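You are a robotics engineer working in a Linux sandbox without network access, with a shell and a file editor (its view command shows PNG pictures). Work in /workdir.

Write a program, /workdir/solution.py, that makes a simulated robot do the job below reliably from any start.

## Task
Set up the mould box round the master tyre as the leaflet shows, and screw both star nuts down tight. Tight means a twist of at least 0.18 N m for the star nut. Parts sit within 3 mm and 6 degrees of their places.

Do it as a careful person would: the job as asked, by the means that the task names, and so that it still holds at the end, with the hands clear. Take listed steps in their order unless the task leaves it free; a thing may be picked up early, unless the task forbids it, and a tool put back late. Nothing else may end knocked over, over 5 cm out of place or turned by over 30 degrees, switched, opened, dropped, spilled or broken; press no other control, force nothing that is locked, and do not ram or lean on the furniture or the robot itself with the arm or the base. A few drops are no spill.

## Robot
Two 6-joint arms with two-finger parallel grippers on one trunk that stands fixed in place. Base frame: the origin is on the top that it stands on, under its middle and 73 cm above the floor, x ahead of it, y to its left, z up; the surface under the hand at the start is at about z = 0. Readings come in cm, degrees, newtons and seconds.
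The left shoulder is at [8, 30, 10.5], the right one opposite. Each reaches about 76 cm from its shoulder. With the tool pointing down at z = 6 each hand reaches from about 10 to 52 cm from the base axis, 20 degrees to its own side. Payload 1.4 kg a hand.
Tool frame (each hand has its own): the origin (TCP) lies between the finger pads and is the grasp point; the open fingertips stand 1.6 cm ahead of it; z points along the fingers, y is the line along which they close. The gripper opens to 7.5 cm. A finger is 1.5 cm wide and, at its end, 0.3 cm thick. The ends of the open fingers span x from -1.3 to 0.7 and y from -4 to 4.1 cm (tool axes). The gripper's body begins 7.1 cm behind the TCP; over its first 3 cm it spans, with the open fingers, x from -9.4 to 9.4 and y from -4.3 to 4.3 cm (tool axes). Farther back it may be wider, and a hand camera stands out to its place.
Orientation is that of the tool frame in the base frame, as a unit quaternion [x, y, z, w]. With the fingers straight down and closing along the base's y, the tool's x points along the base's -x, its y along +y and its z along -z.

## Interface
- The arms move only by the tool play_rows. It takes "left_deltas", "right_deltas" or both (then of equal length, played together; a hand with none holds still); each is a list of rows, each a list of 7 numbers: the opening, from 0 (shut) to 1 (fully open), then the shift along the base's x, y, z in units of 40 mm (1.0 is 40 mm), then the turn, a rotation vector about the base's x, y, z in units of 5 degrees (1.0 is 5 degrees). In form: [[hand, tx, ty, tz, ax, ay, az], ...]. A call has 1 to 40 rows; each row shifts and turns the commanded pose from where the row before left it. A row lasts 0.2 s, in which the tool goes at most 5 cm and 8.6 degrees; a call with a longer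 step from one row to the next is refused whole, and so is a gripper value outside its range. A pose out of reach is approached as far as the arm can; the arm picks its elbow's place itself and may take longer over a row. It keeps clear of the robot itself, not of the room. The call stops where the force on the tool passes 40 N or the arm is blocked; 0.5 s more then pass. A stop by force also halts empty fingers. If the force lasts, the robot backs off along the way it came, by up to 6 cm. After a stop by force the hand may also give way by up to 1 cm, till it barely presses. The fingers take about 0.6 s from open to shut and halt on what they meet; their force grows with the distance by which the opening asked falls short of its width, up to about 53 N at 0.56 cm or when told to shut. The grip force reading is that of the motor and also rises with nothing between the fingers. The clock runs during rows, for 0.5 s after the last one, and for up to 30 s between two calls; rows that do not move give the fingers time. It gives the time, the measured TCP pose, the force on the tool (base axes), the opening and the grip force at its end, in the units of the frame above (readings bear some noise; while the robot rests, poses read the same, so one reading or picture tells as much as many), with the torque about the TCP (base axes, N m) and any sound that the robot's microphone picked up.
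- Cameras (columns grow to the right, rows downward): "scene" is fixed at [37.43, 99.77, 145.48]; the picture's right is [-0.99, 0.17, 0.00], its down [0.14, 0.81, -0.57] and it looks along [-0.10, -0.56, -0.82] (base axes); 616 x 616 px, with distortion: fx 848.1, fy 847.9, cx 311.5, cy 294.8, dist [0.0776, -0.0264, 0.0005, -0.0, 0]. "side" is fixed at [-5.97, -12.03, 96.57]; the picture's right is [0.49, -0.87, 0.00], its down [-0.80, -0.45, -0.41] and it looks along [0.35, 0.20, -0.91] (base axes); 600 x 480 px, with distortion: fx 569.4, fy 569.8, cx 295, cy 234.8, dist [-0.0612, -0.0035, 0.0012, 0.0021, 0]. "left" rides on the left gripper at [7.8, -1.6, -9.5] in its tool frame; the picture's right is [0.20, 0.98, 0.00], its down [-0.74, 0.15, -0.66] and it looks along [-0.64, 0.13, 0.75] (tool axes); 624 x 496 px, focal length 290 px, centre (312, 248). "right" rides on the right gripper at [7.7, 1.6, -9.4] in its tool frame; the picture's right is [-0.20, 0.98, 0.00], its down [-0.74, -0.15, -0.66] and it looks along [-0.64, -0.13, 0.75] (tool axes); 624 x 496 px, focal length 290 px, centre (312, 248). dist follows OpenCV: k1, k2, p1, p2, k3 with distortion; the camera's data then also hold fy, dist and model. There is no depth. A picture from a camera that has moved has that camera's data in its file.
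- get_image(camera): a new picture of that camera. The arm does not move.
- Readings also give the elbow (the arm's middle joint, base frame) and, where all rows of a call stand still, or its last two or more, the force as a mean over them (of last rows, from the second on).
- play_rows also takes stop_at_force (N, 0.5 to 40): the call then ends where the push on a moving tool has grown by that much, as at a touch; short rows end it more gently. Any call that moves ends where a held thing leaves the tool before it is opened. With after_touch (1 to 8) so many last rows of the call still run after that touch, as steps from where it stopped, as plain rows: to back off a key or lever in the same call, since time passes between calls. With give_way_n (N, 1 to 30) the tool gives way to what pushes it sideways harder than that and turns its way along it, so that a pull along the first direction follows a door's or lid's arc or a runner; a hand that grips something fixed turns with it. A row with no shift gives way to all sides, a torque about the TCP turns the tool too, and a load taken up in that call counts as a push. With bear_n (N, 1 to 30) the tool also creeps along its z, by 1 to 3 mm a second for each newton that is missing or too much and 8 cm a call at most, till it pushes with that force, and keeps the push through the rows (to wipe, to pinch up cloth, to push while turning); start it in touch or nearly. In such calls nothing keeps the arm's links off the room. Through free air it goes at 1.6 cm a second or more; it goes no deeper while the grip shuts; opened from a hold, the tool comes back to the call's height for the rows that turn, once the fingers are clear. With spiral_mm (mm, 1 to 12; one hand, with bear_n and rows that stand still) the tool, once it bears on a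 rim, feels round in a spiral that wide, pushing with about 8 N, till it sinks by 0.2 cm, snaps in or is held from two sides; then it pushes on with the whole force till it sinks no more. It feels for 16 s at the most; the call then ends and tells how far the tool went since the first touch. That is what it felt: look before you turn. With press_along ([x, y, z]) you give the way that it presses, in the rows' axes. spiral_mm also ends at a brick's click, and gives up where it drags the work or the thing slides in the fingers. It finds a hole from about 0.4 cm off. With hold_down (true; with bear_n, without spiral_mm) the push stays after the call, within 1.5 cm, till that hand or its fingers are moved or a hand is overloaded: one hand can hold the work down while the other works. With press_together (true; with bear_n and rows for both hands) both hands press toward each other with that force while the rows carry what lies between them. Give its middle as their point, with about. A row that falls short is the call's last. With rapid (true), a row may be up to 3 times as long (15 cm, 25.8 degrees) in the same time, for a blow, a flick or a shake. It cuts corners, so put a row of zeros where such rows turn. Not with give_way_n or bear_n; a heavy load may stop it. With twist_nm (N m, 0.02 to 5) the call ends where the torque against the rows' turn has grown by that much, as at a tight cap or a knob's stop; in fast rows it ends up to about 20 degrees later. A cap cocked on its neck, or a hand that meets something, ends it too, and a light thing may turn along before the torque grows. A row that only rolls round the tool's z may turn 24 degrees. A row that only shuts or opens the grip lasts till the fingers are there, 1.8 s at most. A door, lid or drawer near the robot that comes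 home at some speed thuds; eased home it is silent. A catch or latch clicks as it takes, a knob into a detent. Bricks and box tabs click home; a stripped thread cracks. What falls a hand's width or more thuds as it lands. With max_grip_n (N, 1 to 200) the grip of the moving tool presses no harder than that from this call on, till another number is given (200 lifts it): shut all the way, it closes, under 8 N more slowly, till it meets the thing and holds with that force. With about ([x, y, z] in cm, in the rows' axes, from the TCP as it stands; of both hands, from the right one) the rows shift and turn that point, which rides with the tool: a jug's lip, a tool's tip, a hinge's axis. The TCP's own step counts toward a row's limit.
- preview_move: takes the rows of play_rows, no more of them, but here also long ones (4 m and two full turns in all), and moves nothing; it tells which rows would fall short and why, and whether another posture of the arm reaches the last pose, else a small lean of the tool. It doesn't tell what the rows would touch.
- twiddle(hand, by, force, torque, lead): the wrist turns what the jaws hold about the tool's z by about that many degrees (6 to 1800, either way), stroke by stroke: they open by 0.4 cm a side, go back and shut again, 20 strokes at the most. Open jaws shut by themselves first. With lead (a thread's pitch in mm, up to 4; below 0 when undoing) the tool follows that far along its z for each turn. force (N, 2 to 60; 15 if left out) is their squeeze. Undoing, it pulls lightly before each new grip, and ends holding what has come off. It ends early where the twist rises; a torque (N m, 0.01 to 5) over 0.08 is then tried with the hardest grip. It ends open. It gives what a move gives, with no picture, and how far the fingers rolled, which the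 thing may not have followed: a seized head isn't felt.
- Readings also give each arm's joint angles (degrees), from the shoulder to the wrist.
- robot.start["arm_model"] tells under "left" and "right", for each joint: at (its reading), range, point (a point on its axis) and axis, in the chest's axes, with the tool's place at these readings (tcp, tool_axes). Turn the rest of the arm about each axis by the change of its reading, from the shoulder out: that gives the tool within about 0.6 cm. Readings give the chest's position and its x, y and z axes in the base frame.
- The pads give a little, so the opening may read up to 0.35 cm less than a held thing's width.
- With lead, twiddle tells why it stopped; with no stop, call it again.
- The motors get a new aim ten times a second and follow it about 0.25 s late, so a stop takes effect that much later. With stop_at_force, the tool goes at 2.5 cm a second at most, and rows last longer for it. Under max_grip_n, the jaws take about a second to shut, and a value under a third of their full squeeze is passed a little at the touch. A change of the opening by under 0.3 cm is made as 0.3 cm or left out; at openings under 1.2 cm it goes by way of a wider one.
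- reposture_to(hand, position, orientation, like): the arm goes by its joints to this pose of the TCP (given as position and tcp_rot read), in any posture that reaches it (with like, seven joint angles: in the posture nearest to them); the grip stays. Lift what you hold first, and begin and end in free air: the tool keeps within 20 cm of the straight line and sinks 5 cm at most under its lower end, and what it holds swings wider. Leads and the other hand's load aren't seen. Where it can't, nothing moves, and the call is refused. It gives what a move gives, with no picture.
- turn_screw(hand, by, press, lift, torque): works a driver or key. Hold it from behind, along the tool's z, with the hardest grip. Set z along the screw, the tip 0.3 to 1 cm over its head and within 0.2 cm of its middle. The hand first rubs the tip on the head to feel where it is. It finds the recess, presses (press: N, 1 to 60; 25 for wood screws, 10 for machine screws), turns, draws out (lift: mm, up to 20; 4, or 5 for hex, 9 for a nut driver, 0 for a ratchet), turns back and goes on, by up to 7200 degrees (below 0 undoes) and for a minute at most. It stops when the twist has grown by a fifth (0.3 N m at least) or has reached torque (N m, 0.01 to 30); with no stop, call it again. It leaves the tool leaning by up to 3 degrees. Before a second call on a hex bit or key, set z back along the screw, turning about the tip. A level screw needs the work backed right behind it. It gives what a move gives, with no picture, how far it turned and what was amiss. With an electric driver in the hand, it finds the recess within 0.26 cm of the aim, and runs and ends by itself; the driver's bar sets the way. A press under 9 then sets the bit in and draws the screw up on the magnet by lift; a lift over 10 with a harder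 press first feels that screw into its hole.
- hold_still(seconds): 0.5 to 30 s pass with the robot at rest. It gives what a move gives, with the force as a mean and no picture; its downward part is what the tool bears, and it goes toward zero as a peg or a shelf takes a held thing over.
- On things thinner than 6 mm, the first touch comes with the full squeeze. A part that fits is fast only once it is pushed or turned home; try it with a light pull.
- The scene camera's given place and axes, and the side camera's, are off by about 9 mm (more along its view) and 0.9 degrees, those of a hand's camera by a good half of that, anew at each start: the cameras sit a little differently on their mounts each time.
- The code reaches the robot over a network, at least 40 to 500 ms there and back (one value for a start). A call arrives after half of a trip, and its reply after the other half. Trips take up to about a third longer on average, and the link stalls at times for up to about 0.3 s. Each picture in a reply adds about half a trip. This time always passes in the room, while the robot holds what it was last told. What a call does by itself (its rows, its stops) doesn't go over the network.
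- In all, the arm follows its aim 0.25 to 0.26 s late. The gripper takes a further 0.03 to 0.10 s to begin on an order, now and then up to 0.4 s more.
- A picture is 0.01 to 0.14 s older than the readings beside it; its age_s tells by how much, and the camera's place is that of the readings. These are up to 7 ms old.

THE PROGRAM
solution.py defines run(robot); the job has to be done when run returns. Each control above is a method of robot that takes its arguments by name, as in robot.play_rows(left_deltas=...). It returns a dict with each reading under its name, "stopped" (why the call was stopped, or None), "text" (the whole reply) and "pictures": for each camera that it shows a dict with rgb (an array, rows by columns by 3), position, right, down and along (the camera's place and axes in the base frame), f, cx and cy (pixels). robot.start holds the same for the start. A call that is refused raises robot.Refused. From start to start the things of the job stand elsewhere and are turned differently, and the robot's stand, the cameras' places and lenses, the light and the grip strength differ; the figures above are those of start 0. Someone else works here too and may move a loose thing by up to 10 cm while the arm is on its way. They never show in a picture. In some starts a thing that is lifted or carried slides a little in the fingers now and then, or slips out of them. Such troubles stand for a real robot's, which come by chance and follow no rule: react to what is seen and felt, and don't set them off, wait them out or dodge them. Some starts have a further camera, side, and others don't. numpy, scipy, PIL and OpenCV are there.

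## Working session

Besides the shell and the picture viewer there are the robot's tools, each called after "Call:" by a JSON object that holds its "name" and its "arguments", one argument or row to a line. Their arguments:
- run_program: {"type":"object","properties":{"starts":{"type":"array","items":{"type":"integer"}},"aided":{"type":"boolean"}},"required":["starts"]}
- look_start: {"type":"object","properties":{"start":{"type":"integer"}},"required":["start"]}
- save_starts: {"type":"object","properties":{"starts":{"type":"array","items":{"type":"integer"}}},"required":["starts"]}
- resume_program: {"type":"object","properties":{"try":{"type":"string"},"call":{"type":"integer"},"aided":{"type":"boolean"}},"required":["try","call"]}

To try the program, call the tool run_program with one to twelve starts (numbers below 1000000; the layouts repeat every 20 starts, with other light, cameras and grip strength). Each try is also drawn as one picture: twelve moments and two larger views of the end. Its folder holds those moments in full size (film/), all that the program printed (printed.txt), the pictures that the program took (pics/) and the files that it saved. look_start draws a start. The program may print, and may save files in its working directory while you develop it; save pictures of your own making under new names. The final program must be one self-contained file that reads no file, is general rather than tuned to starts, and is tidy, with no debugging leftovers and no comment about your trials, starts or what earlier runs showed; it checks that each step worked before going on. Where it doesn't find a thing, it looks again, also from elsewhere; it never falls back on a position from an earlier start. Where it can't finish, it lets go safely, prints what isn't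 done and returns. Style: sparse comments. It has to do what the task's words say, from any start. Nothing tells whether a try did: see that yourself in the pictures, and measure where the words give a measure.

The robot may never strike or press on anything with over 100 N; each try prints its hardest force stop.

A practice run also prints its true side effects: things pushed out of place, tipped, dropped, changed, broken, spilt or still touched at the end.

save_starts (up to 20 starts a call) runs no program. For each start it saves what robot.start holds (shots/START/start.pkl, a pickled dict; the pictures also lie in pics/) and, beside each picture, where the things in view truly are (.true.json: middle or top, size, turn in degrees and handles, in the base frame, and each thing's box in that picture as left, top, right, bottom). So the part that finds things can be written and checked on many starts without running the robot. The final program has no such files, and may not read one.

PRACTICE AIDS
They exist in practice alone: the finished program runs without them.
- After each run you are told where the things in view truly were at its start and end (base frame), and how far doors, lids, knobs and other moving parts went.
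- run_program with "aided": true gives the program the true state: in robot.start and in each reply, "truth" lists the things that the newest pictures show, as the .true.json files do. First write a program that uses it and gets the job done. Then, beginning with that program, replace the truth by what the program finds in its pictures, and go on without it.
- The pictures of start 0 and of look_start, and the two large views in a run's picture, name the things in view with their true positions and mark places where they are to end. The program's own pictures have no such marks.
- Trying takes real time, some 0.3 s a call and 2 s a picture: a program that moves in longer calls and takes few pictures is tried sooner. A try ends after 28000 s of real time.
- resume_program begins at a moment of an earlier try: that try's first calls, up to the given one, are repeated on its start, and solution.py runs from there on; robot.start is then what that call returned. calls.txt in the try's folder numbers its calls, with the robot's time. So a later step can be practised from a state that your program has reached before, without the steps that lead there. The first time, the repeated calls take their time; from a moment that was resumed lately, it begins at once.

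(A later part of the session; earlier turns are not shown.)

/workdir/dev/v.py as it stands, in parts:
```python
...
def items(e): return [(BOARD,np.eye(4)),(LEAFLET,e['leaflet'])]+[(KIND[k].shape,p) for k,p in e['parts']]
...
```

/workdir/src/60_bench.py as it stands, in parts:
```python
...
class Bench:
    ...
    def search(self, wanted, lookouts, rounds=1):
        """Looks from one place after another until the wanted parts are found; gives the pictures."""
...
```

Call:
{"name": "run_program", "arguments": {
  "starts": [5,6,7,8,10,11,12,13],
  "aided": true
}}

```text
start 5: the program ran to its end; ended at 1279 s after 766 calls; force stops 0; side effects: none; picture: runs/025_start5/film.png
truly, at the start (base frame, cm): master tyre middle [23.3, 0.8, 1.8], turned 48.0 degrees; long mould wall middle [38.7, 27.3, 3.3], turned -90.0 degrees; short mould wall middle [38.7, -25.2, 3.3], turned -90.0 degrees; long mould wall middle [45.2, 27.3, 3.3], turned -90.0 degrees; short mould wall middle [45.2, -25.2, 3.3], turned -90.0 degrees; pouring bar middle [37.3, -13.2, 3.1], turned 34.0 degrees; star nut middle [27.9, -32.2, 1.7], turned -170.0 degrees; star nut middle [51.9, -28.0, 1.7], turned -124.0 degrees; mould base plate middle [36.2, 5.3, 4.9], turned -90.0 degrees; mould project board middle [36.2, 5.3, 1.4], turned -90.0 degrees; yellow resin bottle middle [67.7, -37.7, 6.3], turned -98.0 degrees; teal resin bottle middle [64.7, -47.2, 6.3], turned -118.0 degrees; mould leaflet middle [62.2, 5.3, 13.3], turned -90.0 degrees
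truly, at the end (base frame, cm): master tyre middle [26.0, 8.1, 4.1], turned 154.0 degrees; long mould wall middle [26.8, 4.6, 4.3], turned -168.0 degrees; short mould wall middle [31.2, 9.3, 4.3], turned 101.0 degrees; long mould wall middle [25.3, 11.8, 4.3], turned 12.0 degrees; short mould wall middle [20.8, 7.0, 4.3], turned 102.0 degrees; pouring bar middle [26.0, 8.3, 8.0], turned 11.0 degrees; star nut middle [33.1, 9.6, 8.3], turned 33.0 degrees; star nut middle [19.0, 6.8, 8.4], turned -116.0 degrees; mould project board middle [36.2, 5.4, 1.4], turned -90.0 degrees; mould base plate middle [26.0, 8.2, 4.9], turned -169.0 degrees; mould leaflet middle [62.2, 5.3, 13.3], turned -90.0 degrees; teal resin bottle middle [64.7, -47.2, 6.3], turned -118.0 degrees

start 6: the program ran to its end; ended at 783 s after 541 calls; force stops 0; side effects: none; picture: runs/025_start6/film.png
truly, at the start (base frame, cm): master tyre middle [23.0, 18.6, 1.8], turned 74.0 degrees; long mould wall middle [38.7, 37.3, 3.3], turned -90.0 degrees; short mould wall middle [38.7, -15.2, 3.3], turned -90.0 degrees; long mould wall middle [45.2, 37.3, 3.3], turned -90.0 degrees; short mould wall middle [45.2, -15.2, 3.3], turned -90.0 degrees; pouring bar middle [31.8, -2.5, 2.8], turned 171.0 degrees; star nut middle [47.4, -24.4, 1.2], turned 175.0 degrees; star nut middle [24.8, -24.4, 0.8], turned 41.0 degrees; mould base plate middle [36.2, 15.3, 4.9], turned -90.0 degrees; mould project board middle [36.2, 15.3, 1.4], turned -90.0 degrees; mould leaflet middle [62.8, 15.6, 13.3], turned -89.0 degrees; teal resin bottle middle [64.7, -37.2, 6.3], turned -118.0 degrees; yellow resin bottle middle [67.7, -27.7, 6.3], turned -98.0 degrees; silicone tub middle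 [64.7, 64.3, 5.0], turned -76.0 degrees
truly, at the end (base frame, cm): master tyre middle [36.2, 15.3, 4.1], turned -162.0 degrees; long mould wall middle [39.9, 15.3, 4.3], turned 90.0 degrees; short mould wall middle [36.2, 20.6, 4.3], turned 0.0 degrees; long mould wall middle [32.5, 15.4, 4.3], turned -90.0 degrees; short mould wall middle [36.2, 10.0, 4.3], turned 180.0 degrees; pouring bar middle [36.1, 15.4, 8.0], turned 90.0 degrees; star nut middle [36.2, 8.1, 8.3], turned 150.0 degrees; star nut middle [36.2, 22.5, 8.4], turned -145.0 degrees; mould base plate middle [36.2, 15.3, 4.9], turned -90.0 degrees; mould project board middle [36.2, 15.3, 1.4], turned -90.0 degrees; mould leaflet middle [62.8, 15.6, 13.3], turned -89.0 degrees; teal resin bottle middle [64.7, -37.2, 6.3], turned -118.0 degrees; yellow resin bottle middle [67.7, -27.7, 6.3], turned -98.0 degrees

start 7: the program ran to its end; ended at 1374 s after 821 calls; force stops 0; side effects: none; picture: runs/025_start7/film.png
truly, at the start (base frame, cm): master tyre middle [22.0, 22.0, 1.8], turned 156.0 degrees; long mould wall middle [38.7, 37.3, 3.3], turned -90.0 degrees; short mould wall middle [38.7, -15.2, 3.3], turned -90.0 degrees; long mould wall middle [45.2, 37.3, 3.3], turned -90.0 degrees; short mould wall middle [45.2, -15.2, 3.3], turned -90.0 degrees; pouring bar middle [41.2, -3.2, 3.1], turned 0.0 degrees; star nut middle [34.1, 3.3, 1.7], turned -171.0 degrees; star nut middle [45.7, -22.6, 1.7], turned -1.0 degrees; mould base plate middle [36.2, 15.3, 4.9], turned -90.0 degrees; mould project board middle [36.2, 15.3, 1.4], turned -90.0 degrees; mould leaflet middle [62.2, 15.3, 13.3], turned -90.0 degrees; teal resin bottle middle [64.7, -37.2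, 6.3], turned -118.0 degrees; yellow resin bottle middle [67.7, -27.7, 6.3], turned -98.0 degrees; silicone tub middle [64.7, 64.3, 5.0], turned -76.0 degrees
truly, at the end (base frame, cm): master tyre middle [36.3, 15.4, 4.1], turned -99.0 degrees; long mould wall middle [40.0, 15.3, 4.3], turned 88.0 degrees; short mould wall middle [36.4, 20.7, 4.3], turned -2.0 degrees; long mould wall middle [32.6, 15.6, 4.3], turned -92.0 degrees; short mould wall middle [36.2, 10.2, 4.3], turned 179.0 degrees; pouring bar middle [36.4, 15.5, 8.0], turned -92.0 degrees; star nut middle [36.1, 8.2, 8.3], turned 52.0 degrees; star nut middle [36.5, 22.6, 8.3], turned 10.0 degrees; mould base plate middle [36.3, 15.4, 4.9], turned -92.0 degrees; mould project board middle [36.2, 15.3, 1.4], turned -90.0 degrees; mould leaflet middle [62.2, 15.3, 13.3], turned -90.0 degrees; teal resin bottle middle [64.7, -37.2, 6.3], turned -118.0 degrees; yellow resin bottle middle [67.7, -27.7, 6.3], turned -98.0 degrees

start 8: the program ran to its end; ended at 512 s after 361 calls; force stops 0; side effects: none; picture: runs/025_start8/film.png
truly, at the start (base frame, cm): master tyre middle [18.1, 15.5, 1.8], turned -17.0 degrees; long mould wall middle [33.7, 32.3, 3.3], turned -90.0 degrees; short mould wall middle [33.7, -20.2, 3.3], turned -90.0 degrees; long mould wall middle [40.2, 32.3, 3.3], turned -90.0 degrees; short mould wall middle [40.2, -20.2, 3.3], turned -90.0 degrees; pouring bar middle [28.9, -29.4, 1.9], turned 171.0 degrees; star nut middle [20.0, 9.0, 1.7], turned 105.0 degrees; star nut middle [31.5, -1.1, 1.7], turned 7.0 degrees; mould base plate middle [31.2, 10.3, 4.9], turned -90.0 degrees; mould project board middle [31.2, 10.3, 1.4], turned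 -90.0 degrees; yellow resin bottle middle [62.7, -32.7, 6.3], turned -98.0 degrees; teal resin bottle middle [59.7, -42.2, 6.3], turned -118.0 degrees; mould leaflet middle [57.3, 4.5, 13.3], turned -90.0 degrees; silicone tub middle [59.7, 59.3, 5.0], turned -76.0 degrees
truly, at the end (base frame, cm): master tyre middle [31.3, 10.3, 4.1], turned -78.0 degrees; long mould wall middle [34.9, 10.3, 4.3], turned -90.0 degrees; short mould wall middle [31.2, 15.6, 4.3], turned 0.0 degrees; long mould wall middle [27.5, 10.3, 4.3], turned -90.0 degrees; short mould wall middle [31.2, 5.0, 4.3], turned -180.0 degrees; pouring bar middle [22.0, 6.9, 2.8], turned -102.0 degrees; star nut middle [20.3, 10.5, 1.7], turned -158.0 degrees; star nut middle [25.4, -2.3, 1.7], turned 9.0 degrees; mould base plate middle [31.2, 10.3, 4.9], turned -90.0 degrees; mould project board middle [31.2, 10.3, 1.4], turned -90.0 degrees; mould leaflet middle [57.3, 4.5, 13.3], turned -90.0 degrees; silicone tub middle [59.7, 59.3, 5.0], turned -76.0 degrees

start 10: the program ran to its end; ended at 490 s after 347 calls; force stops 0; side effects: none; picture: runs/025_start10/film.png
truly, at the start (base frame, cm): master tyre middle [32.4, 9.1, 1.8], turned 165.0 degrees; long mould wall middle [38.7, 17.3, 3.3], turned -90.0 degrees; short mould wall middle [38.7, -35.2, 3.3], turned -90.0 degrees; long mould wall middle [45.2, 17.3, 3.3], turned -90.0 degrees; short mould wall middle [45.2, -35.2, 3.3], turned -90.0 degrees; pouring bar middle [29.9, -24.5, 2.2], turned -114.0 degrees; star nut middle [49.5, -38.6, 1.7], turned -144.0 degrees; star nut middle [50.8, -32.8, 1.7], turned -101.0 degrees; mould base plate middle [36.2, -4.7, 4.9], turned -90.0 degrees; mould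 project board middle [36.2, -4.7, 1.4], turned -90.0 degrees; silicone tub middle [64.7, 44.3, 5.0], turned -76.0 degrees; mould leaflet middle [62.8, -6.9, 13.3], turned -91.0 degrees; yellow resin bottle middle [67.7, -47.7, 6.3], turned -98.0 degrees; teal resin bottle middle [64.7, -57.2, 6.3], turned -118.0 degrees; primer can middle [66.7, 62.3, 7.9], turned -105.0 degrees
truly, at the end (base frame, cm): master tyre middle [36.2, -4.7, 4.1], turned 156.0 degrees; long mould wall middle [39.9, -4.7, 4.3], turned -90.0 degrees; short mould wall middle [36.3, 0.6, 4.3], turned 0.0 degrees; long mould wall middle [32.5, -4.7, 4.3], turned -90.0 degrees; short mould wall middle [36.1, -10.0, 4.3], turned 0.0 degrees; pouring bar middle [36.2, -4.7, 8.0], turned -90.0 degrees; star nut middle [49.5, -38.6, 1.7], turned -144.0 degrees; star nut middle [50.8, -32.8, 1.7], turned -100.0 degrees; mould base plate middle [36.2, -4.7, 4.9], turned -90.0 degrees; mould project board middle [36.2, -4.7, 1.4], turned -90.0 degrees; mould leaflet middle [62.8, -6.9, 13.3], turned -91.0 degrees; silicone tub middle [64.7, 44.3, 5.0], turned -76.0 degrees

start 11: the program ran to its end; ended at 1370 s after 1151 calls; force stops 0; side effects: star nut is still touched; picture: runs/025_start11/film.png
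truly, at the start (base frame, cm): master tyre middle [26.2, 27.9, 1.8], turned -143.0 degrees; long mould wall middle [38.7, 27.3, 3.3], turned -90.0 degrees; short mould wall middle [38.7, -25.2, 3.3], turned -90.0 degrees; long mould wall middle [45.2, 27.3, 3.3], turned -90.0 degrees; short mould wall middle [45.2, -25.2, 3.3], turned -90.0 degrees; pouring bar middle [38.7, -8.4, 2.6], turned -9.0 degrees; star nut middle [49.6, -23.8, 1.7], turned 65.0 degrees; star nut middle [44.5, -31.6, 1.7], turned 102.0 degrees; mould base plate middle [36.2, 5.3, 4.9], turned -90.0 degrees; mould project board middle [36.2, 5.3, 1.4], turned -90.0 degrees; yellow resin bottle middle [67.7, -37.7, 6.3], turned -98.0 degrees; teal resin bottle middle [64.7, -47.2, 6.3], turned -118.0 degrees; mould leaflet middle [62.3, 6.9, 13.3], turned -90.0 degrees; silicone tub middle [64.7, 54.3, 5.0], turned -76.0 degrees
truly, at the end (base frame, cm): master tyre middle [36.2, 5.3, 4.1], turned 104.0 degrees; long mould wall middle [39.9, 5.3, 4.3], turned -90.0 degrees; short mould wall middle [36.2, 10.6, 4.3], turned 180.0 degrees; long mould wall middle [32.5, 5.3, 4.3], turned -90.0 degrees; short mould wall middle [36.3, 0.0, 4.3], turned -180.0 degrees; pouring bar middle [36.2, 5.3, 8.0], turned 90.0 degrees; star nut middle [36.2, 12.5, 8.9], turned 110.0 degrees; star nut middle [28.4, -12.6, 2.8], turned -110.0 degrees; mould base plate middle [36.2, 5.3, 4.9], turned -90.0 degrees; mould project board middle [36.2, 5.3, 1.4], turned -90.0 degrees; mould leaflet middle [62.3, 6.9, 13.3], turned -90.0 degrees

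start 12: the program ran to its end; ended at 9006 s after 3900 calls; force stops 0; side effects: none; picture: runs/025_start12/film.png
truly, at the start (base frame, cm): master tyre middle [24.6, 28.0, 1.8], turned -29.0 degrees; long mould wall middle [38.7, 27.3, 3.3], turned -90.0 degrees; short mould wall middle [38.7, -25.2, 3.3], turned -90.0 degrees; long mould wall middle [45.2, 27.3, 3.3], turned -90.0 degrees; short mould wall middle [45.2, -25.2, 3.3], turned -90.0 degrees; pouring bar middle [33.9, -19.7, 2.2], turned -86.0 degrees; star nut middle [37.5, -32.0, 1.7], turned -44.0 degrees; star nut middle [49.9, -29.2, 1.7], turned 128.0 degrees; mould base plate middle [36.2, 5.3, 4.9], turned -90.0 degrees; mould project board middle [36.2, 5.3, 1.4], turned -90.0 degrees; yellow resin bottle middle [67.7, -37.7, 6.3], turned -98.0 degrees; teal resin bottle middle [64.7, -47.2, 6.3], turned -118.0 degrees; mould leaflet middle [62.6, 5.2, 13.3], turned -89.0 degrees; silicone tub middle [64.7, 54.3, 5.0], turned -76.0 degrees
truly, at the end (base frame, cm): master tyre middle [36.2, 5.3, 4.1], turned -61.0 degrees; long mould wall middle [39.9, 5.3, 4.3], turned -90.0 degrees; short mould wall middle [36.2, 10.6, 4.3], turned -180.0 degrees; long mould wall middle [32.5, 5.3, 4.3], turned -90.0 degrees; short mould wall middle [36.2, 0.0, 4.3], turned 180.0 degrees; pouring bar middle [36.2, 5.4, 8.0], turned -90.0 degrees; star nut middle [37.5, -32.0, 1.7], turned -43.0 degrees; star nut middle [49.9, -29.2, 1.7], turned 128.0 degrees; silicone tub middle [64.7, 54.3, 5.0], turned -76.0 degrees; yellow duster middle [36.9, 89.6, 0.0], its own corners [[24.1, 102.7, 0.1], [23.6, 77.8, 0.1], [48.9, 77.1, 0.1], [49.3, 102.0, 0.1]], 100% lying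 open; primer can middle [66.7, 72.3, 7.9], turned -105.0 degrees; teal resin bottle middle [64.7, -47.2, 6.3], turned -118.0 degrees

start 13: the program ran to its end; ended at 1516 s after 979 calls; force stops 0; side effects: none; picture: runs/025_start13/film.png
truly, at the start (base frame, cm): master tyre middle [23.9, 15.1, 1.8], turned -90.0 degrees; long mould wall middle [38.7, 27.3, 3.3], turned -90.0 degrees; short mould wall middle [38.7, -25.2, 3.3], turned -90.0 degrees; long mould wall middle [45.2, 27.3, 3.3], turned -90.0 degrees; short mould wall middle [45.2, -25.2, 3.3], turned -90.0 degrees; pouring bar middle [28.0, -10.4, 2.2], turned -168.0 degrees; star nut middle [28.5, -19.5, 1.7], turned -64.0 degrees; star nut middle [28.1, -29.0, 1.7], turned -86.0 degrees; mould base plate middle [36.2, 5.3, 4.9], turned -90.0 degrees; mould project board middle [36.2, 5.3, 1.4], turned -90.0 degrees; yellow resin bottle middle [67.7, -37.7, 6.3], turned -98.0 degrees; teal resin bottle middle [64.7, -47.2, 6.3], turned -118.0 degrees; mould leaflet middle [62.2, 5.3, 13.3], turned -90.0 degrees; silicone tub middle [64.7, 54.3, 5.0], turned -76.0 degrees
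truly, at the end (base frame, cm): master tyre middle [35.9, 5.9, 4.1], turned 143.0 degrees; long mould wall middle [39.6, 5.6, 4.3], turned -96.0 degrees; short mould wall middle [36.4, 11.2, 4.3], turned 174.0 degrees; long mould wall middle [32.2, 6.3, 4.3], turned 84.0 degrees; short mould wall middle [35.3, 0.6, 4.3], turned 174.0 degrees; pouring bar middle [35.8, 6.0, 7.9], turned 84.0 degrees; star nut middle [35.2, -1.3, 8.3], turned -76.0 degrees; star nut middle [36.6, 13.1, 8.3], turned 121.0 degrees; mould base plate middle [35.9, 5.9, 4.9], turned -96.0 degrees; mould project board middle [36.2, 5.3, 1.4], turned -90.0 degrees; mould leaflet middle [62.2, 5.3, 13.3], turned -90.0 degrees; teal resin bottle middle [64.7, -47.2, 6.3], turned -118.0 degrees
```

```bash
cd /workdir; python dev/steps.py 025 | cut -c1-230; sort -n tmp/mem.txt | tail -1; grep -c Trouble runs/025*/log.txt; tail -qn1 runs/025*/log.txt
```

```text
025_start10
025_start11
025_start12
025_start13
   A 2039:4 2088:5 2138:6 2184:6 2235:5 2285:19 2334:46 2372:56 2375:57 2378:65 2381:67 2384:64 2387:62 2390:74 [10.0, 124.0, -91.0]
   B 2078:41 2091:51 2106:52 2120:55 2135:55 2150:65 2161:53 2165:64 2168:64 2171:61 2174:64 2176:48 2178:85 [-76.0, 118.0, -96.0]
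   A 2389:9 2399:77 2415:60 2433:19 2447:25 2460:63 2477:22 2480:33 2483:25 2486:17 2490:19 2494:-15 2497:4 [-76.0, 118.0, -96.0]
025_start5
   A 2039:8 2088:8 2141:5 2196:4 2242:42 2293:88 2348:62 2384:60 2387:59 2390:60 2393:63 2396:57 2399:63 2402:57 [33.0, -115.0, -169.0]
025_start6
025_start7
   B 2039:4 2071:7 2103:5 2135:13 2162:14 2194:32 2225:52 2239:56 2242:56 2245:63 2248:61 2251:68 2254:65 2257:75 [55.0, 94.0, -90.0]
   A 2077:28 2091:32 2106:44 2121:40 2136:43 2151:43 2160:48 2163:43 2165:56 2169:52 2172:46 2174:60 2176:74 [53.0, 10.0, -91.0]
   B 2257:1 2267:78 2281:72 2299:25 2315:16 2328:34 2345:-2 2348:15 2350:35 2352:43 2356:20 2359:28 2364:0 [52.0, 10.0, -92.0]
025_start8
3594 389
runs/025_start10/log.txt:42
runs/025_start11/log.txt:37
runs/025_start12/log.txt:43
runs/025_start13/log.txt:5
runs/025_start5/log.txt:3
runs/025_start6/log.txt:4
runs/025_start7/log.txt:2
runs/025_start8/log.txt:44
 347  489s  END real 715s
1151 1370s  END real 1903s
3900 9005s  END real 7215s
 979 1516s  END real 2199s
 766 1278s  END real 1887s
 541  783s  END real 1056s
 821 1374s  END real 1994s
 361  512s  END real 719s
```

```bash
cd /workdir; cat > dev/z0.py <<'E'
import re,glob,sys
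for f in sorted(sum((glob.glob(f'/workdir/runs/{r}*/log.txt') for r in sys.argv[1:]),[])):
    T={'A':0,'B':0};R={'A':[-9,99],'B':[-9,99]};Y={};first=None
    for l in open(f):
        if l.startswith('stroke'): w=l.split();T[w[1]]=int(w[2])
        m=re.search(r' nut sh.*TRUE \(\S+ (\S+) (\S+)\) yaw(\S+)',l)
        if m:
            k='A' if float(m[1])>0 else 'B';Y.setdefault(k,m[3])
            if T[k]<2000 and max(T.values())<2060:
                z=float(m[2])+T[k]/3600;R[k]=[max(R[k][0],z-.05),min(R[k][1],z+.05)]
    if Y: print(f.split('/')[-2],{k:'%.3f..%.3f'%tuple(v) for k,v in R.items() if v[0]>0},'yaw0',Y)
E
python dev/z0.py 024 025; grep "^step" runs/025_start5/log.txt | awk '$3>2235 && $3<2310{printf "%s:%s%s%s%s ",$3,$7,$10,$11,$12}' | cut -c1-900; echo;  grep "^step A" runs/025_start13/log.txt | awk '$3>2365 && $3<2392{printf "%s:%s%s%s%s ",$3,$7,$10,$11,$12}' | cut -c1-600; echo; grep "^step B" runs/025_start13/log.txt | awk '$3>2125{printf "%s:%s%s%s%s ",$3,$7,$10,$11,$12}' | cut -c1-700;echo; grep "^step A" runs/025_start7/log.txt | awk '$3>2150{printf "%s:%s%s%s%s ",$3,$7,$10,$11,$12}' | cut -c1-500
```

```text
024_start22 {'A': '8.852..8.902'} yaw0 {'A': '111', 'B': '-173'}
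024_start24 {'A': '8.856..8.905'} yaw0 {'A': '-130'}
024_start44 {'A': '8.856..8.905', 'B': '8.850..8.893'} yaw0 {'A': '-130', 'B': '110'}
024_start9 {'B': '8.850..8.896'} yaw0 {'B': '50', 'A': '-131'}
025_start13 {'A': '8.855..8.904', 'B': '8.856..8.889'} yaw0 {'B': '-70', 'A': '-10'}
025_start5 {'A': '8.867..8.905', 'B': '8.862..8.892'} yaw0 {'B': '-150', 'A': '-90'}
025_start6 {'A': '8.851..8.900'} yaw0 {'A': '110'}
025_start7 {'A': '8.856..8.905', 'B': '8.850..8.897'} yaw0 {'A': '11', 'B': '150'}
2237:0.35[-163.0,-37.0,-90.0] 2239:0.27[-166.0,-37.0,-90.0] 2242:0.42[-169.0,-37.0,-90.0] 2245:0.41[-171.0,-37.0,-90.0] 2248:0.39[-174.0,-38.0,-91.0] 2251:0.45[-177.0,-38.0,-91.0] 2253:0.60[-179.0,-38.0,-91.0] 2256:0.43[178.0,-38.0,-91.0] 2259:0.47[175.0,-38.0,-91.0] 2262:0.53[173.0,-38.0,-91.0] 2265:0.54[170.0,-38.0,-91.0] 2267:0.54[167.0,-38.0,-91.0] 2270:0.55[164.0,-38.0,-91.0] 2273:0.60[162.0,-38.0,-91.0] 2276:0.62[159.0,-38.0,-91.0] 2279:0.69[156.0,-38.0,-91.0] 2281:0.70[154.0,-38.0,-91.0] 2285:0.72[151.0,-38.0,-91.0] 2287:0.77[148.0,-38.0,-91.0] 2290:0.78[145.0,-38.0,-91.0] 2293:0.88[142.0,-39.0,-92.0] 2297:0.62[138.0,-41.0,-95.0] 2300:0.69[135.0,-43.0,-96.0] 2302:0.77[133.0,-44.0,-97.0] 2306:0.84[130.0,-46.0,-99.0] 2308:0.79[128.0,-46.0,-99.0] 

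2367:0.52[10.0,144.0,-91.0] 2370:0.53[10.0,142.0,-91.0] 2372:0.57[10.0,139.0,-91.0] 2375:0.58[10.0,137.0,-91.0] 2378:0.65[10.0,134.0,-91.0] 2381:0.67[10.0,132.0,-91.0] 2384:0.64[10.0,129.0,-91.0] 2387:0.62[10.0,127.0,-91.0] 2390:0.74[10.0,124.0,-91.0] 2389:0.09[-76.0,118.0,-96.0] 2390:0.48[-76.0,118.0,-96.0] 2391:0.67[-76.0,118.0,-96.0] 

2126:0.55[-26.0,118.0,-96.0] 2129:0.55[-29.0,118.0,-96.0] 2132:0.50[-32.0,118.0,-96.0] 2135:0.55[-35.0,118.0,-96.0] 2138:0.50[-37.0,118.0,-96.0] 2141:0.56[-41.0,118.0,-96.0] 2144:0.59[-43.0,118.0,-96.0] 2147:0.64[-46.0,118.0,-96.0] 2150:0.65[-49.0,118.0,-96.0] 2153:0.56[-52.0,118.0,-96.0] 2155:0.56[-54.0,118.0,-96.0] 2159:0.54[-58.0,118.0,-96.0] 2161:0.53[-60.0,118.0,-96.0] 2165:0.64[-64.0,118.0,-96.0] 2168:0.64[-67.0,118.0,-96.0] 2171:0.61[-70.0,118.0,-96.0] 2174:0.64[-72.0,118.0,-96.0] 2176:0.48[-75.0,118.0,-96.0] 2178:0.85[-76.0,118.0,-96.0] 

2151:0.43[53.0,32.0,-91.0] 2153:0.47[53.0,30.0,-91.0] 2157:0.45[53.0,26.0,-91.0] 2160:0.48[53.0,23.0,-91.0] 2163:0.43[53.0,21.0,-91.0] 2165:0.56[53.0,18.0,-91.0] 2169:0.52[53.0,15.0,-91.0] 2172:0.46[53.0,12.0,-91.0] 2174:0.60[53.0,10.0,-91.0] 2176:0.74[53.0,10.0,-91.0] 
```

```bash
cd /workdir; wc -l src/* dev/*.py; cat src/10_geo.py src/20_shapes.py src/25_models.py
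```

```text
   142 src/10_geo.py
   114 src/20_shapes.py
   118 src/25_models.py
   201 src/30_vision.py
   221 src/35_parts.py
   275 src/40_arm.py
   110 src/50_plan.py
   218 src/60_bench.py
   351 src/70_job.py
    28 dev/a1.py
    26 dev/a2.py
    71 dev/a3.py
    21 dev/a4.py
    37 dev/a5.py
    38 dev/a6.py
    27 dev/base0.py
    14 dev/c1.py
    33 dev/c2.py
    23 dev/d1.py
    18 dev/d2.py
    24 dev/e1.py
    10 dev/e2.py
    19 dev/e3.py
     8 dev/e4.py
    52 dev/ed.py
    59 dev/exp.py
    33 dev/f1.py
    61 dev/f2.py
   120 dev/h.py
    35 dev/k1.py
    26 dev/k2.py
    53 dev/kin.py
    31 dev/kin0.py
    21 dev/lib.py
    16 dev/mont.py
    24 dev/off.py
    25 dev/p1.py
    43 dev/pf.py
    26 dev/pf2.py
    19 dev/pf3.py
    13 dev/rep.py
    10 dev/steps.py
     5 dev/t1.py
     8 dev/t2.py
    15 dev/t3.py
    20 dev/t4.py
   114 dev/trace_.py
    11 dev/turns.py
    11 dev/v.py
    11 dev/z0.py
  3009 total
"""Builds the mould box round the master tyre and screws both star nuts down.

Lengths are in cm. Poses are 4 x 4 matrices in the board's frame: its origin lies on the
table under the middle of the base plate, and y runs along the plate toward the long walls.
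The hand cameras find that frame in every picture, which also calibrates the arms.
"""
import collections
import contextlib
import copy
import functools
import itertools

import cv2
import numpy as np
from scipy.spatial import ConvexHull
from scipy.spatial.transform import Rotation


class Trouble(Exception):
    """A step did not work."""


class NoWay(Trouble):
    """There is no free way to a pose."""


# ---------------------------------------------------------------- poses

def frame(rot=np.eye(3), at=(0, 0, 0)):
    pose = np.eye(4)
    pose[:3, :3], pose[:3, 3] = rot, at
    return pose


def shift(x=0.0, y=0.0, z=0.0):
    return frame(at=(x, y, z))


def turn(axis, degrees):
    i, j = {'x': (1, 2), 'y': (2, 0), 'z': (0, 1)}[axis]
    c, s = np.cos(np.radians(degrees)), np.sin(np.radians(degrees))
    pose = np.eye(4)
    pose[i, i], pose[i, j], pose[j, i], pose[j, j] = c, -s, s, c
    return pose


def inv(pose):
    return frame(pose[:3, :3].T, -pose[:3, :3].T @ pose[:3, 3])


def nudge(step):
    """The pose for a shift (cm) and a rotation vector (degrees)."""
    return frame(cv2.Rodrigues(np.radians(np.asarray(step[3:], float)))[0], step[:3])


def offset(pose):
    return np.r_[pose[:3, 3], Rotation.from_matrix(pose[:3, :3]).as_rotvec(degrees=True)]


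def apart(a, b):
    """Distance and angle between two poses."""
    step = offset(inv(a) @ b)
    return np.linalg.norm(step[:3]), np.linalg.norm(step[3:])


def blend(a, b, share):
    return a @ nudge(offset(inv(a) @ b) * share)


def carry(pose, points):
    return np.asarray(points) @ pose[:3, :3].T + pose[:3, 3]


def carry_all(poses, points):
    return points @ poses[..., :3, :3].swapaxes(-1, -2) + poses[..., None, :3, 3]


def about(point, move):
    return shift(*point) @ move @ shift(*-np.asarray(point))


def swing(a, b):
    """The least turn that takes one direction to another."""
    axis = np.cross(a, b)
    return nudge(np.r_[0, 0, 0, unit(axis) * np.degrees(np.arctan2(np.linalg.norm(axis), np.dot(a, b)))])


def unit(v):
    return v / (np.linalg.norm(v, axis=-1, keepdims=True) + 1e-12)


def spread(*sigmas):
    return np.diag(np.square(np.array(sigmas, float)))


STILL, DOWN, UP = np.eye(4), turn('y', 180), np.array([0.0, 0, 1])


def pointing(yaw, lean):
    """Fingers down, turned by yaw and leaning away from the hand's camera."""
    return turn('z', yaw) @ turn('y', -lean) @ DOWN


# ---------------------------------------------------------------- kinematics

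JOINT_LOW = np.array([-148.0, -88, 20, -88, 2, -118])
JOINT_HIGH = np.array([173.0, 118, 175, 88, 178, 118])
UPPER_ARM, FOREARM, WRIST, HAND = 26.4, (24.5, 0, 6.0), 7.4, (-4.4, 0, -16.63)


def links(side, q):
    """Frames of shoulder, elbow, wrist, hand joint and tool; side is 1 (left) or -1."""
    shoulder = shift(6, 30 * side, 10.5) @ turn('z', -side * q[0]) @ shift(2) @ turn('y', q[1])
    elbow = shoulder @ shift(z=UPPER_ARM) @ turn('y', q[2] - 90)
    wrist = elbow @ shift(*FOREARM) @ turn('y', q[3] - 90)
    hand = wrist @ shift(z=-WRIST) @ turn('x', side * (q[4] - 90))
    return shoulder, elbow, wrist, hand, hand @ turn('z', side * q[5]) @ shift(*HAND) @ DOWN


def solve_joints(side, tool):
    """Joint angles for a pose or a stack of poses; NaN where out of reach."""
    rot = tool[..., :3, :3] @ DOWN[:3, :3]
    x, y, z = np.moveaxis(tool[..., :3, 3] - rot @ HAND - (6, 30 * side, 10.5), -1, 0)
    heading = np.arctan2(y, x)
    cos, sin = np.cos(heading)[..., None], np.sin(heading)[..., None]
    forward, across = cos * rot[..., 0, :] + sin * rot[..., 1, :], cos * rot[..., 1, :] - sin * rot[..., 0, :]
    pitch = np.arctan2(forward[..., 2], rot[..., 2, 2])
    ahead, up = np.hypot(x, y) - 2 + WRIST * np.sin(pitch), z + WRIST * np.cos(pitch)
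    a, b, c = UPPER_ARM, np.linalg.norm(FOREARM), np.hypot(ahead, up)
    with np.errstate(invalid='ignore', divide='ignore'):
        shoulder = np.arctan2(ahead, up) - np.arccos((a * a + c * c - b * b) / (2 * a * c))
        elbow = np.pi - np.arccos((a * a + b * b - c * c) / (2 * a * b)) + np.arctan2(FOREARM[2], FOREARM[0])
    sway, roll = np.arcsin(np.clip(-across[..., 2], -1, 1)), np.arctan2(across[..., 0], across[..., 1])
    joints = -side * heading, shoulder, elbow, pitch - shoulder - elbow + np.pi, np.pi / 2 + side * sway, side * roll
    return np.degrees(np.stack(joints, -1))


def joint_room(joints):
    """Degrees to the nearest joint limit."""
    return np.nan_to_num(np.minimum(joints - JOINT_LOW, JOINT_HIGH - joints).min(-1), nan=-90.0)


# ---------------------------------------------------------------- shapes

def box(half_x, half_y, low, high, x=0.0, y=0.0):
    return np.array(list(itertools.product((x - half_x, x + half_x), (y - half_y, y + half_y), (low, high))))


def ring(radius, z, x=0.0, y=0.0, count=24):
    a = 2 * np.pi * np.arange(count) / count
    radius = radius * 2 / (1 + np.cos(np.pi / count))
    return np.c_[x + radius * np.cos(a), y + radius * np.sin(a), np.full(count, z)]


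def rod(radius, low, high, x=0.0, y=0.0, count=24):
    return np.r_[ring(radius, low, x, y, count), ring(radius, high, x, y, count)]


def along(a, b, step):
    count = max(1, round(np.linalg.norm(b - a) / step))
    return np.c_[a + np.outer((np.arange(count) + 0.5) / count, b - a), np.tile(unit(b - a), (count, 1))]


PLAIN, TONED, RULED = 0, 1, 2


def outline(corners, step, kind=PLAIN, facing=1):
    """Marks round a level polygon: point, direction, surface normal, outward direction, kind."""
    marks = np.vstack([along(a, b, step) for a, b in zip(corners, np.roll(corners, -1, 0))])
    normal = np.tile((0.0, 0, facing), (len(marks), 1))
    return np.c_[marks, normal, np.cross(marks[:, 3:], (0, 0, 1)), np.full(len(marks), kind)]


def oblong(half_x, half_y, z, x=0.0, y=0.0):
    return box(half_x, half_y, z, z, x, y)[[0, 4, 6, 2]]


class Shape:
    """Convex blocks with marks on their faces.

    The edges of the drawn blocks are looked for in pictures, the solid ones only hide and
    obstruct. tone is the change of colour on crossing the outline inward.
    """

    def __init__(self, drawn=(), solid=(), marks=(), tone=None, step=0.2, grain=0.6, sunk=0.02, rims=TONED, sharp=0.5):
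        hulls = [ConvexHull(block) for block in (*drawn, *solid)]
        faces = [np.unique(hull.equations.round(5), axis=0) for hull in hulls]
        self.blocks = [hull.points[hull.vertices] for hull in hulls]
        self.planes = np.vstack(faces)
        self.starts = np.cumsum([0] + [len(f) for f in faces[:-1]])
        self.marks, self.sunk = np.vstack([np.zeros((0, 13)), *marks]), sunk
        self.tone = None if tone is None else unit(np.array(tone, np.float32))
        self.rims, self.sharp = PLAIN if tone is None else rims, sharp
        edges = np.vstack([np.zeros((0, 12)), *(self._edges(hull, step) for hull in hulls[:len(drawn)])])
        wedge = 0.01 * unit(edges[:, 6:9] - edges[:, 9:12])
        bare = np.minimum(self.depth(edges[:, :3] + wedge), self.depth(edges[:, :3] - wedge)) > 1e-5
        self.edges = edges[bare]
        points = np.vstack([*self.blocks, *(self._edges(hull, grain)[:, :3] for hull in hulls)])
        self.points = points[np.unique(np.round(points * 3 / grain), axis=0, return_index=True)[1]]
        self.corners = points[ConvexHull(np.vstack(self.blocks)).vertices]
        self.middle = (points.min(0) + points.max(0)) / 2
        self.radius = np.linalg.norm(points - self.middle, axis=1).max()

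    @staticmethod
    def _edges(hull, step):
        rows, normals = [], hull.equations[:, :3]
        for i, corners in enumerate(hull.simplices):
            for k, j in enumerate(hull.neighbors[i]):
                if j > i and normals[i] @ normals[j] < 0.9999:
                    line = along(*hull.points[np.delete(corners, k)], step)
                    rows.append(np.c_[line, np.tile(np.r_[normals[i], normals[j]], (len(line), 1))])
        return np.vstack(rows)

    def depth(self, points):
        """How far points lie outside, at the least; below zero inside."""
        heights = points @ self.planes[:, :3].T + self.planes[:, 3]
        return np.maximum.reduceat(heights, self.starts, axis=1).min(1, initial=np.inf)

    def first_hit(self, eye, points, pad=0.0):
        """Where the rays from the eye meet the shape, as a share of the way to the points."""
        slope = (points - eye) @ self.planes[:, :3].T
        with np.errstate(divide='ignore', invalid='ignore'):
            share = (pad - self.planes[:, 3] - self.planes[:, :3] @ eye) / slope
        enter = np.maximum.reduceat(np.where(slope < 0, share, -np.inf), self.starts, axis=1)
        leave = np.minimum.reduceat(np.where(slope >= 0, share, np.inf), self.starts, axis=1)
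        return np.where((enter < leave) & (enter > 0), enter, np.inf).min(1, initial=np.inf)

    def seen_from(self, eye):
        """Visible edges as rows of point, direction, outward direction and kind."""
        point, first, second = self.edges[:, :3], self.edges[:, 6:9], self.edges[:, 9:12]
        sight = unit(eye - point)
        a, b = (first * sight).sum(1), (second * sight).sum(1)
        rim = (a > 0) != (b > 0)
        crease = (np.minimum(a, b) > 0.12) & ((first * second).sum(1) < self.sharp)
        edges = np.c_[self.edges[:, :6], unit(first + second), rim * self.rims][rim | crease]
        marks = self.marks[(unit(eye - self.marks[:, :3]) * self.marks[:, 6:9]).sum(1) > 0.2]
        hit = self.first_hit(eye, edges[:, :3] + 0.04 * edges[:, 6:9])
        edges[hit < np.inf, 9] = PLAIN
        clear = self.first_hit(eye, marks[:, :3] + self.sunk * marks[:, 6:9]) > 0.998
        return np.r_[edges[hit > 0.998], np.delete(marks[clear], (6, 7, 8), 1)]


def gap(these, those, enough=4.0):
    """The least distance between two lists of (shape, pose), up to enough."""
    least = enough
    for (a, at_a), (b, at_b) in itertools.product(these, those):
        b_in_a = inv(at_a) @ at_b
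        if np.linalg.norm(carry(b_in_a, b.middle) - a.middle) < a.radius + b.radius + least:
            for one, other, move in ((a, b, b_in_a), (b, a, inv(b_in_a))):
                points = carry(move, other.points)
                near = np.linalg.norm(points - one.middle, axis=1) < one.radius + max(least, 0)
                if near.any():
                    least = min(least, one.depth(points[near]).min())
    return least


# ---------------------------------------------------------------- the things of the job

MAT_TOP, PLATE_TOP, STUD_TOP, STUD_Y = 0.9, 2.7, 8.8, 7.2
GROOVE_X, GROOVE_Y, GROOVE_FLOOR = 3.7, 5.3, 1.9
RACK_X, RACK_TOP, RACK_SLOTS, LONG_RACK_Y, SHORT_RACK_Y = 5.8, 2.65, (2.55, 9.05), 22.0, -30.5
WALL_HEIGHT = 4.8
COLLAR_TOP, PIN_TOP, REST_TOP, BAR_THICK = 3.2, 4.55, 1.77, 0.71


def moved_marks(pose, marks):
    turned = marks[:, 3:12].reshape(-1, 3) @ pose[:3, :3].T
    return np.c_[carry(pose, marks[:, :3]), turned.reshape(-1, 9), marks[:, 12]]


def make_board(plate=STILL, mat=True):
    """The base plate at a pose and the mat with its racks; either may be left out."""
    drawn, solid, marks = [], [], []
    if plate is not None:
        drawn += [carry(plate, rod(0.29, PLATE_TOP, STUD_TOP - 0.1, y=y, count=12)) for y in (STUD_Y, -STUD_Y)]
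        solid += [carry(plate, block) for block in (box(5.8, 8.8, MAT_TOP, PLATE_TOP), rod(0.39, PLATE_TOP, PIN_TOP, count=8),
                                                    rod(0.8, PLATE_TOP, COLLAR_TOP, count=8))]
        grooves = [outline(oblong(GROOVE_X + side, GROOVE_Y + side, PLATE_TOP), 0.45) for side in (0.335, -0.335)]
        marks += [moved_marks(plate, np.vstack([outline(oblong(5.81, 8.81, PLATE_TOP), 0.35, TONED), *grooves]))]
    if mat:
        for half, y in ((7.01, LONG_RACK_Y), (4.3, SHORT_RACK_Y)):
            solid += [box(5.27, half, MAT_TOP, RACK_TOP, RACK_X, y)]
            marks += [outline(oblong(5.27, half, RACK_TOP, RACK_X, y), 0.45, TONED)]
        solid += [box(0.4, 1.7, MAT_TOP, REST_TOP, x, -18.5) for x in (0.53, 9.53)]
        marks += [outline(oblong(16, 38, MAT_TOP), 1.5)]
        marks += [np.r_[x, y, MAT_TOP, direction, 0, 0, 1, 0, 0, 0, RULED] for i in range(-7, 8) for j in range(-18, 19)
                  for x, y, direction in ((2 * i, 2 * j + 1, (0, 1, 0)), (2 * i + 1, 2 * j, (1, 0, 0)))]
    return Shape(drawn, solid, marks, tone=(0.8, 0.5, 0.3), step=0.4, rims=PLAIN)


def make_nut(core=1.15, lobe=0.335, reach=1.01, hub=0.71, waist=-0.3, bore=0.31):
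    lobes = [rod(lobe, waist, 0.8, x, y, 12) for y, x, _ in unit(ring(1, 0, count=6)) * reach]
    return Shape(drawn=[rod(core, waist, 0.8), *lobes], solid=[rod(hub, -0.8, waist, count=12)],
                 marks=[outline(ring(bore, 0.8, count=16), 1), outline(ring(bore, -0.8, count=12), 1, facing=-1),
                        outline(ring(hub, -0.8), 1, facing=-1)],
                 tone=(-0.4, -0.75, -0.5), step=0.15)


def make_tyre(radius=2.295, inner=1.335, hub=0.455, bore=0.41):
    return Shape(drawn=[rod(radius, -0.85, 0.85, count=48)],
                 marks=[outline(ring(r, z * up, count=n), 1, facing=up) for up in (1, -1)
                        for r, z, n in ((inner, 0.85, 32), (bore, hub, 16))],
                 tone=(-0.3, -0.75, -0.6), step=0.3, sunk=0.45)


def make_bar(thick=BAR_THICK, foot=0.85, neck=1.53, under=2.28, rim=1.7, top=2.38, bore=0.36, lip=1.46):
    funnel = [np.r_[ring(foot, thick, count=32), ring(neck, under, count=32)], rod(rim, under, top, count=32)]
    return Shape(drawn=[box(8.4, 1.9, 0, thick), *funnel],
                 marks=[*(outline(ring(bore, thick, x, count=16), 1) for x in (STUD_Y, -STUD_Y)),
                        outline(ring(lip, top), 1)],
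                 tone=(-0.75, -0.3, 0.55), step=0.3)


# Cuts through a finger: height, span along x and thickness.
FINGER_TIP = [(1.612, -0.502, 0.543, 0.258), (0.923, -1.162, 0.614, 0.335), (-0.338, -2.166, 0.584, 0.58),
              (-1.139, -2.666, 0.604, 0.716)]
FINGER_FACE = [(-3.4, -3.367, 0.6, 1.668)]
FINGER_ROOT = [(-3.2, -5.1, 0.65, 1.65), (-4.7, -7.5, 1.0, 2.4), (-5.3, -9.4, 1.2, 2.6), (-6.9, -9.4, 1.2, 2.7)]
RAIL_BLOCK = box(5.1, 4.4, -9, -6.3, -4.5)


def finger_blocks(side, sections, gape=0.0):
    cuts = [box((front - back) / 2, thick / 2, z, z, (front + back) / 2, side * (thick + gape) / 2)
            for z, back, front, thick in sections]
    return [np.r_[a, b] for a, b in zip(cuts, cuts[1:])]


def make_jaws(width):
    blocks = [block for side in (1, -1) for block in finger_blocks(side, FINGER_TIP + FINGER_FACE, width)]
    jaws = Shape(drawn=blocks, tone=(-1, -1, -1), step=0.12)
    jaws.edges = jaws.edges[(jaws.edges[:, 0] > -2.9) & (jaws.edges[:, 2] > -3.3)]
    return jaws


def make_palm(side):
    boom = np.r_[box(0.6, 0.6, -13, -11.5, -2), box(0.6, 0.6, -12, -10.6, 8, -1.6 * side)]
    return Shape(solid=[RAIL_BLOCK, rod(3.0, -19, -9, -4.4, count=8),
                        box(1.5, 2.0, -11.2, -9, -8), boom, box(1.5, 1.5, -12.4, -9.55, 8.7, -1.7 * side)], grain=1.5)


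def make_wall(half, tone=None, thick=0.3, height=2.4, inset=0.1, drop=0.1):
    block = np.r_[box(half, thick, drop - height, height - drop), box(half - inset, thick - inset, -height, height)]
    return Shape(drawn=[block], tone=tone, step=0.15, grain=0.4, sharp=0.8)


def make_leaflet(depth=19.3, height=26.5, half=21.0):
    return Shape(drawn=[np.r_[box(depth / 2, half, 0, 0, depth / 2), box(0.1, half, height, height, depth)]],
                 tone=(0.7, 0.4, 0.6), step=0.8, grain=2.0)


BOARD, PLATE, MAT = make_board(), make_board(mat=False), make_board(None)
NUT, TYRE, BAR, LEAFLET = make_nut(), make_tyre(), make_bar(), make_leaflet()
LONG_WALL, SHORT_WALL = make_wall(5.6), make_wall(3.35, (0.4, -0.4, -0.8))
GROUND = Shape(solid=[box(16, 38, -1, MAT_TOP), box(70, 90, -5, 0)], grain=3.0)
SUPPLIES = Shape(solid=[box(10, 20, 0, 17, 33, y) for y in (57, -57)], grain=3.0)
ROOM = Shape(solid=[box(45, 2, 0, 60, -5, -60), box(2, 60, 0, 60, 40)], grain=30.0)
MOUNTS = Shape(solid=[rod(5.5, 0, 17, 6, y, 8) for y in (30, -30)] + [rod(6, 0, 20, count=8)], grain=3.0)
LIMBS = [Shape(solid=[block], grain=3.0) for block in (rod(3.8, 0, 29, count=8), box(16, 4, -3, 10, 11), box(6, 3.5, -11, 3, 3))]
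FINGERS = {side: Shape(solid=finger_blocks(side, FINGER_TIP + FINGER_ROOT), grain=0.4) for side in (1, -1)}
PALMS, RAIL = {side: make_palm(side) for side in (1, -1)}, Shape(solid=[RAIL_BLOCK], grain=3.0)


def fingers(tool, width):
    return [(FINGERS[s], tool @ shift(y=s * width / 2)) for s in (1, -1)]


def gripper(side, tool, width):
    return fingers(tool, width) + [(PALMS[side], tool)]


def ground_under(points):
    return MAT_TOP * (abs(points[..., :2]) < (16, 38)).all(-1)
```

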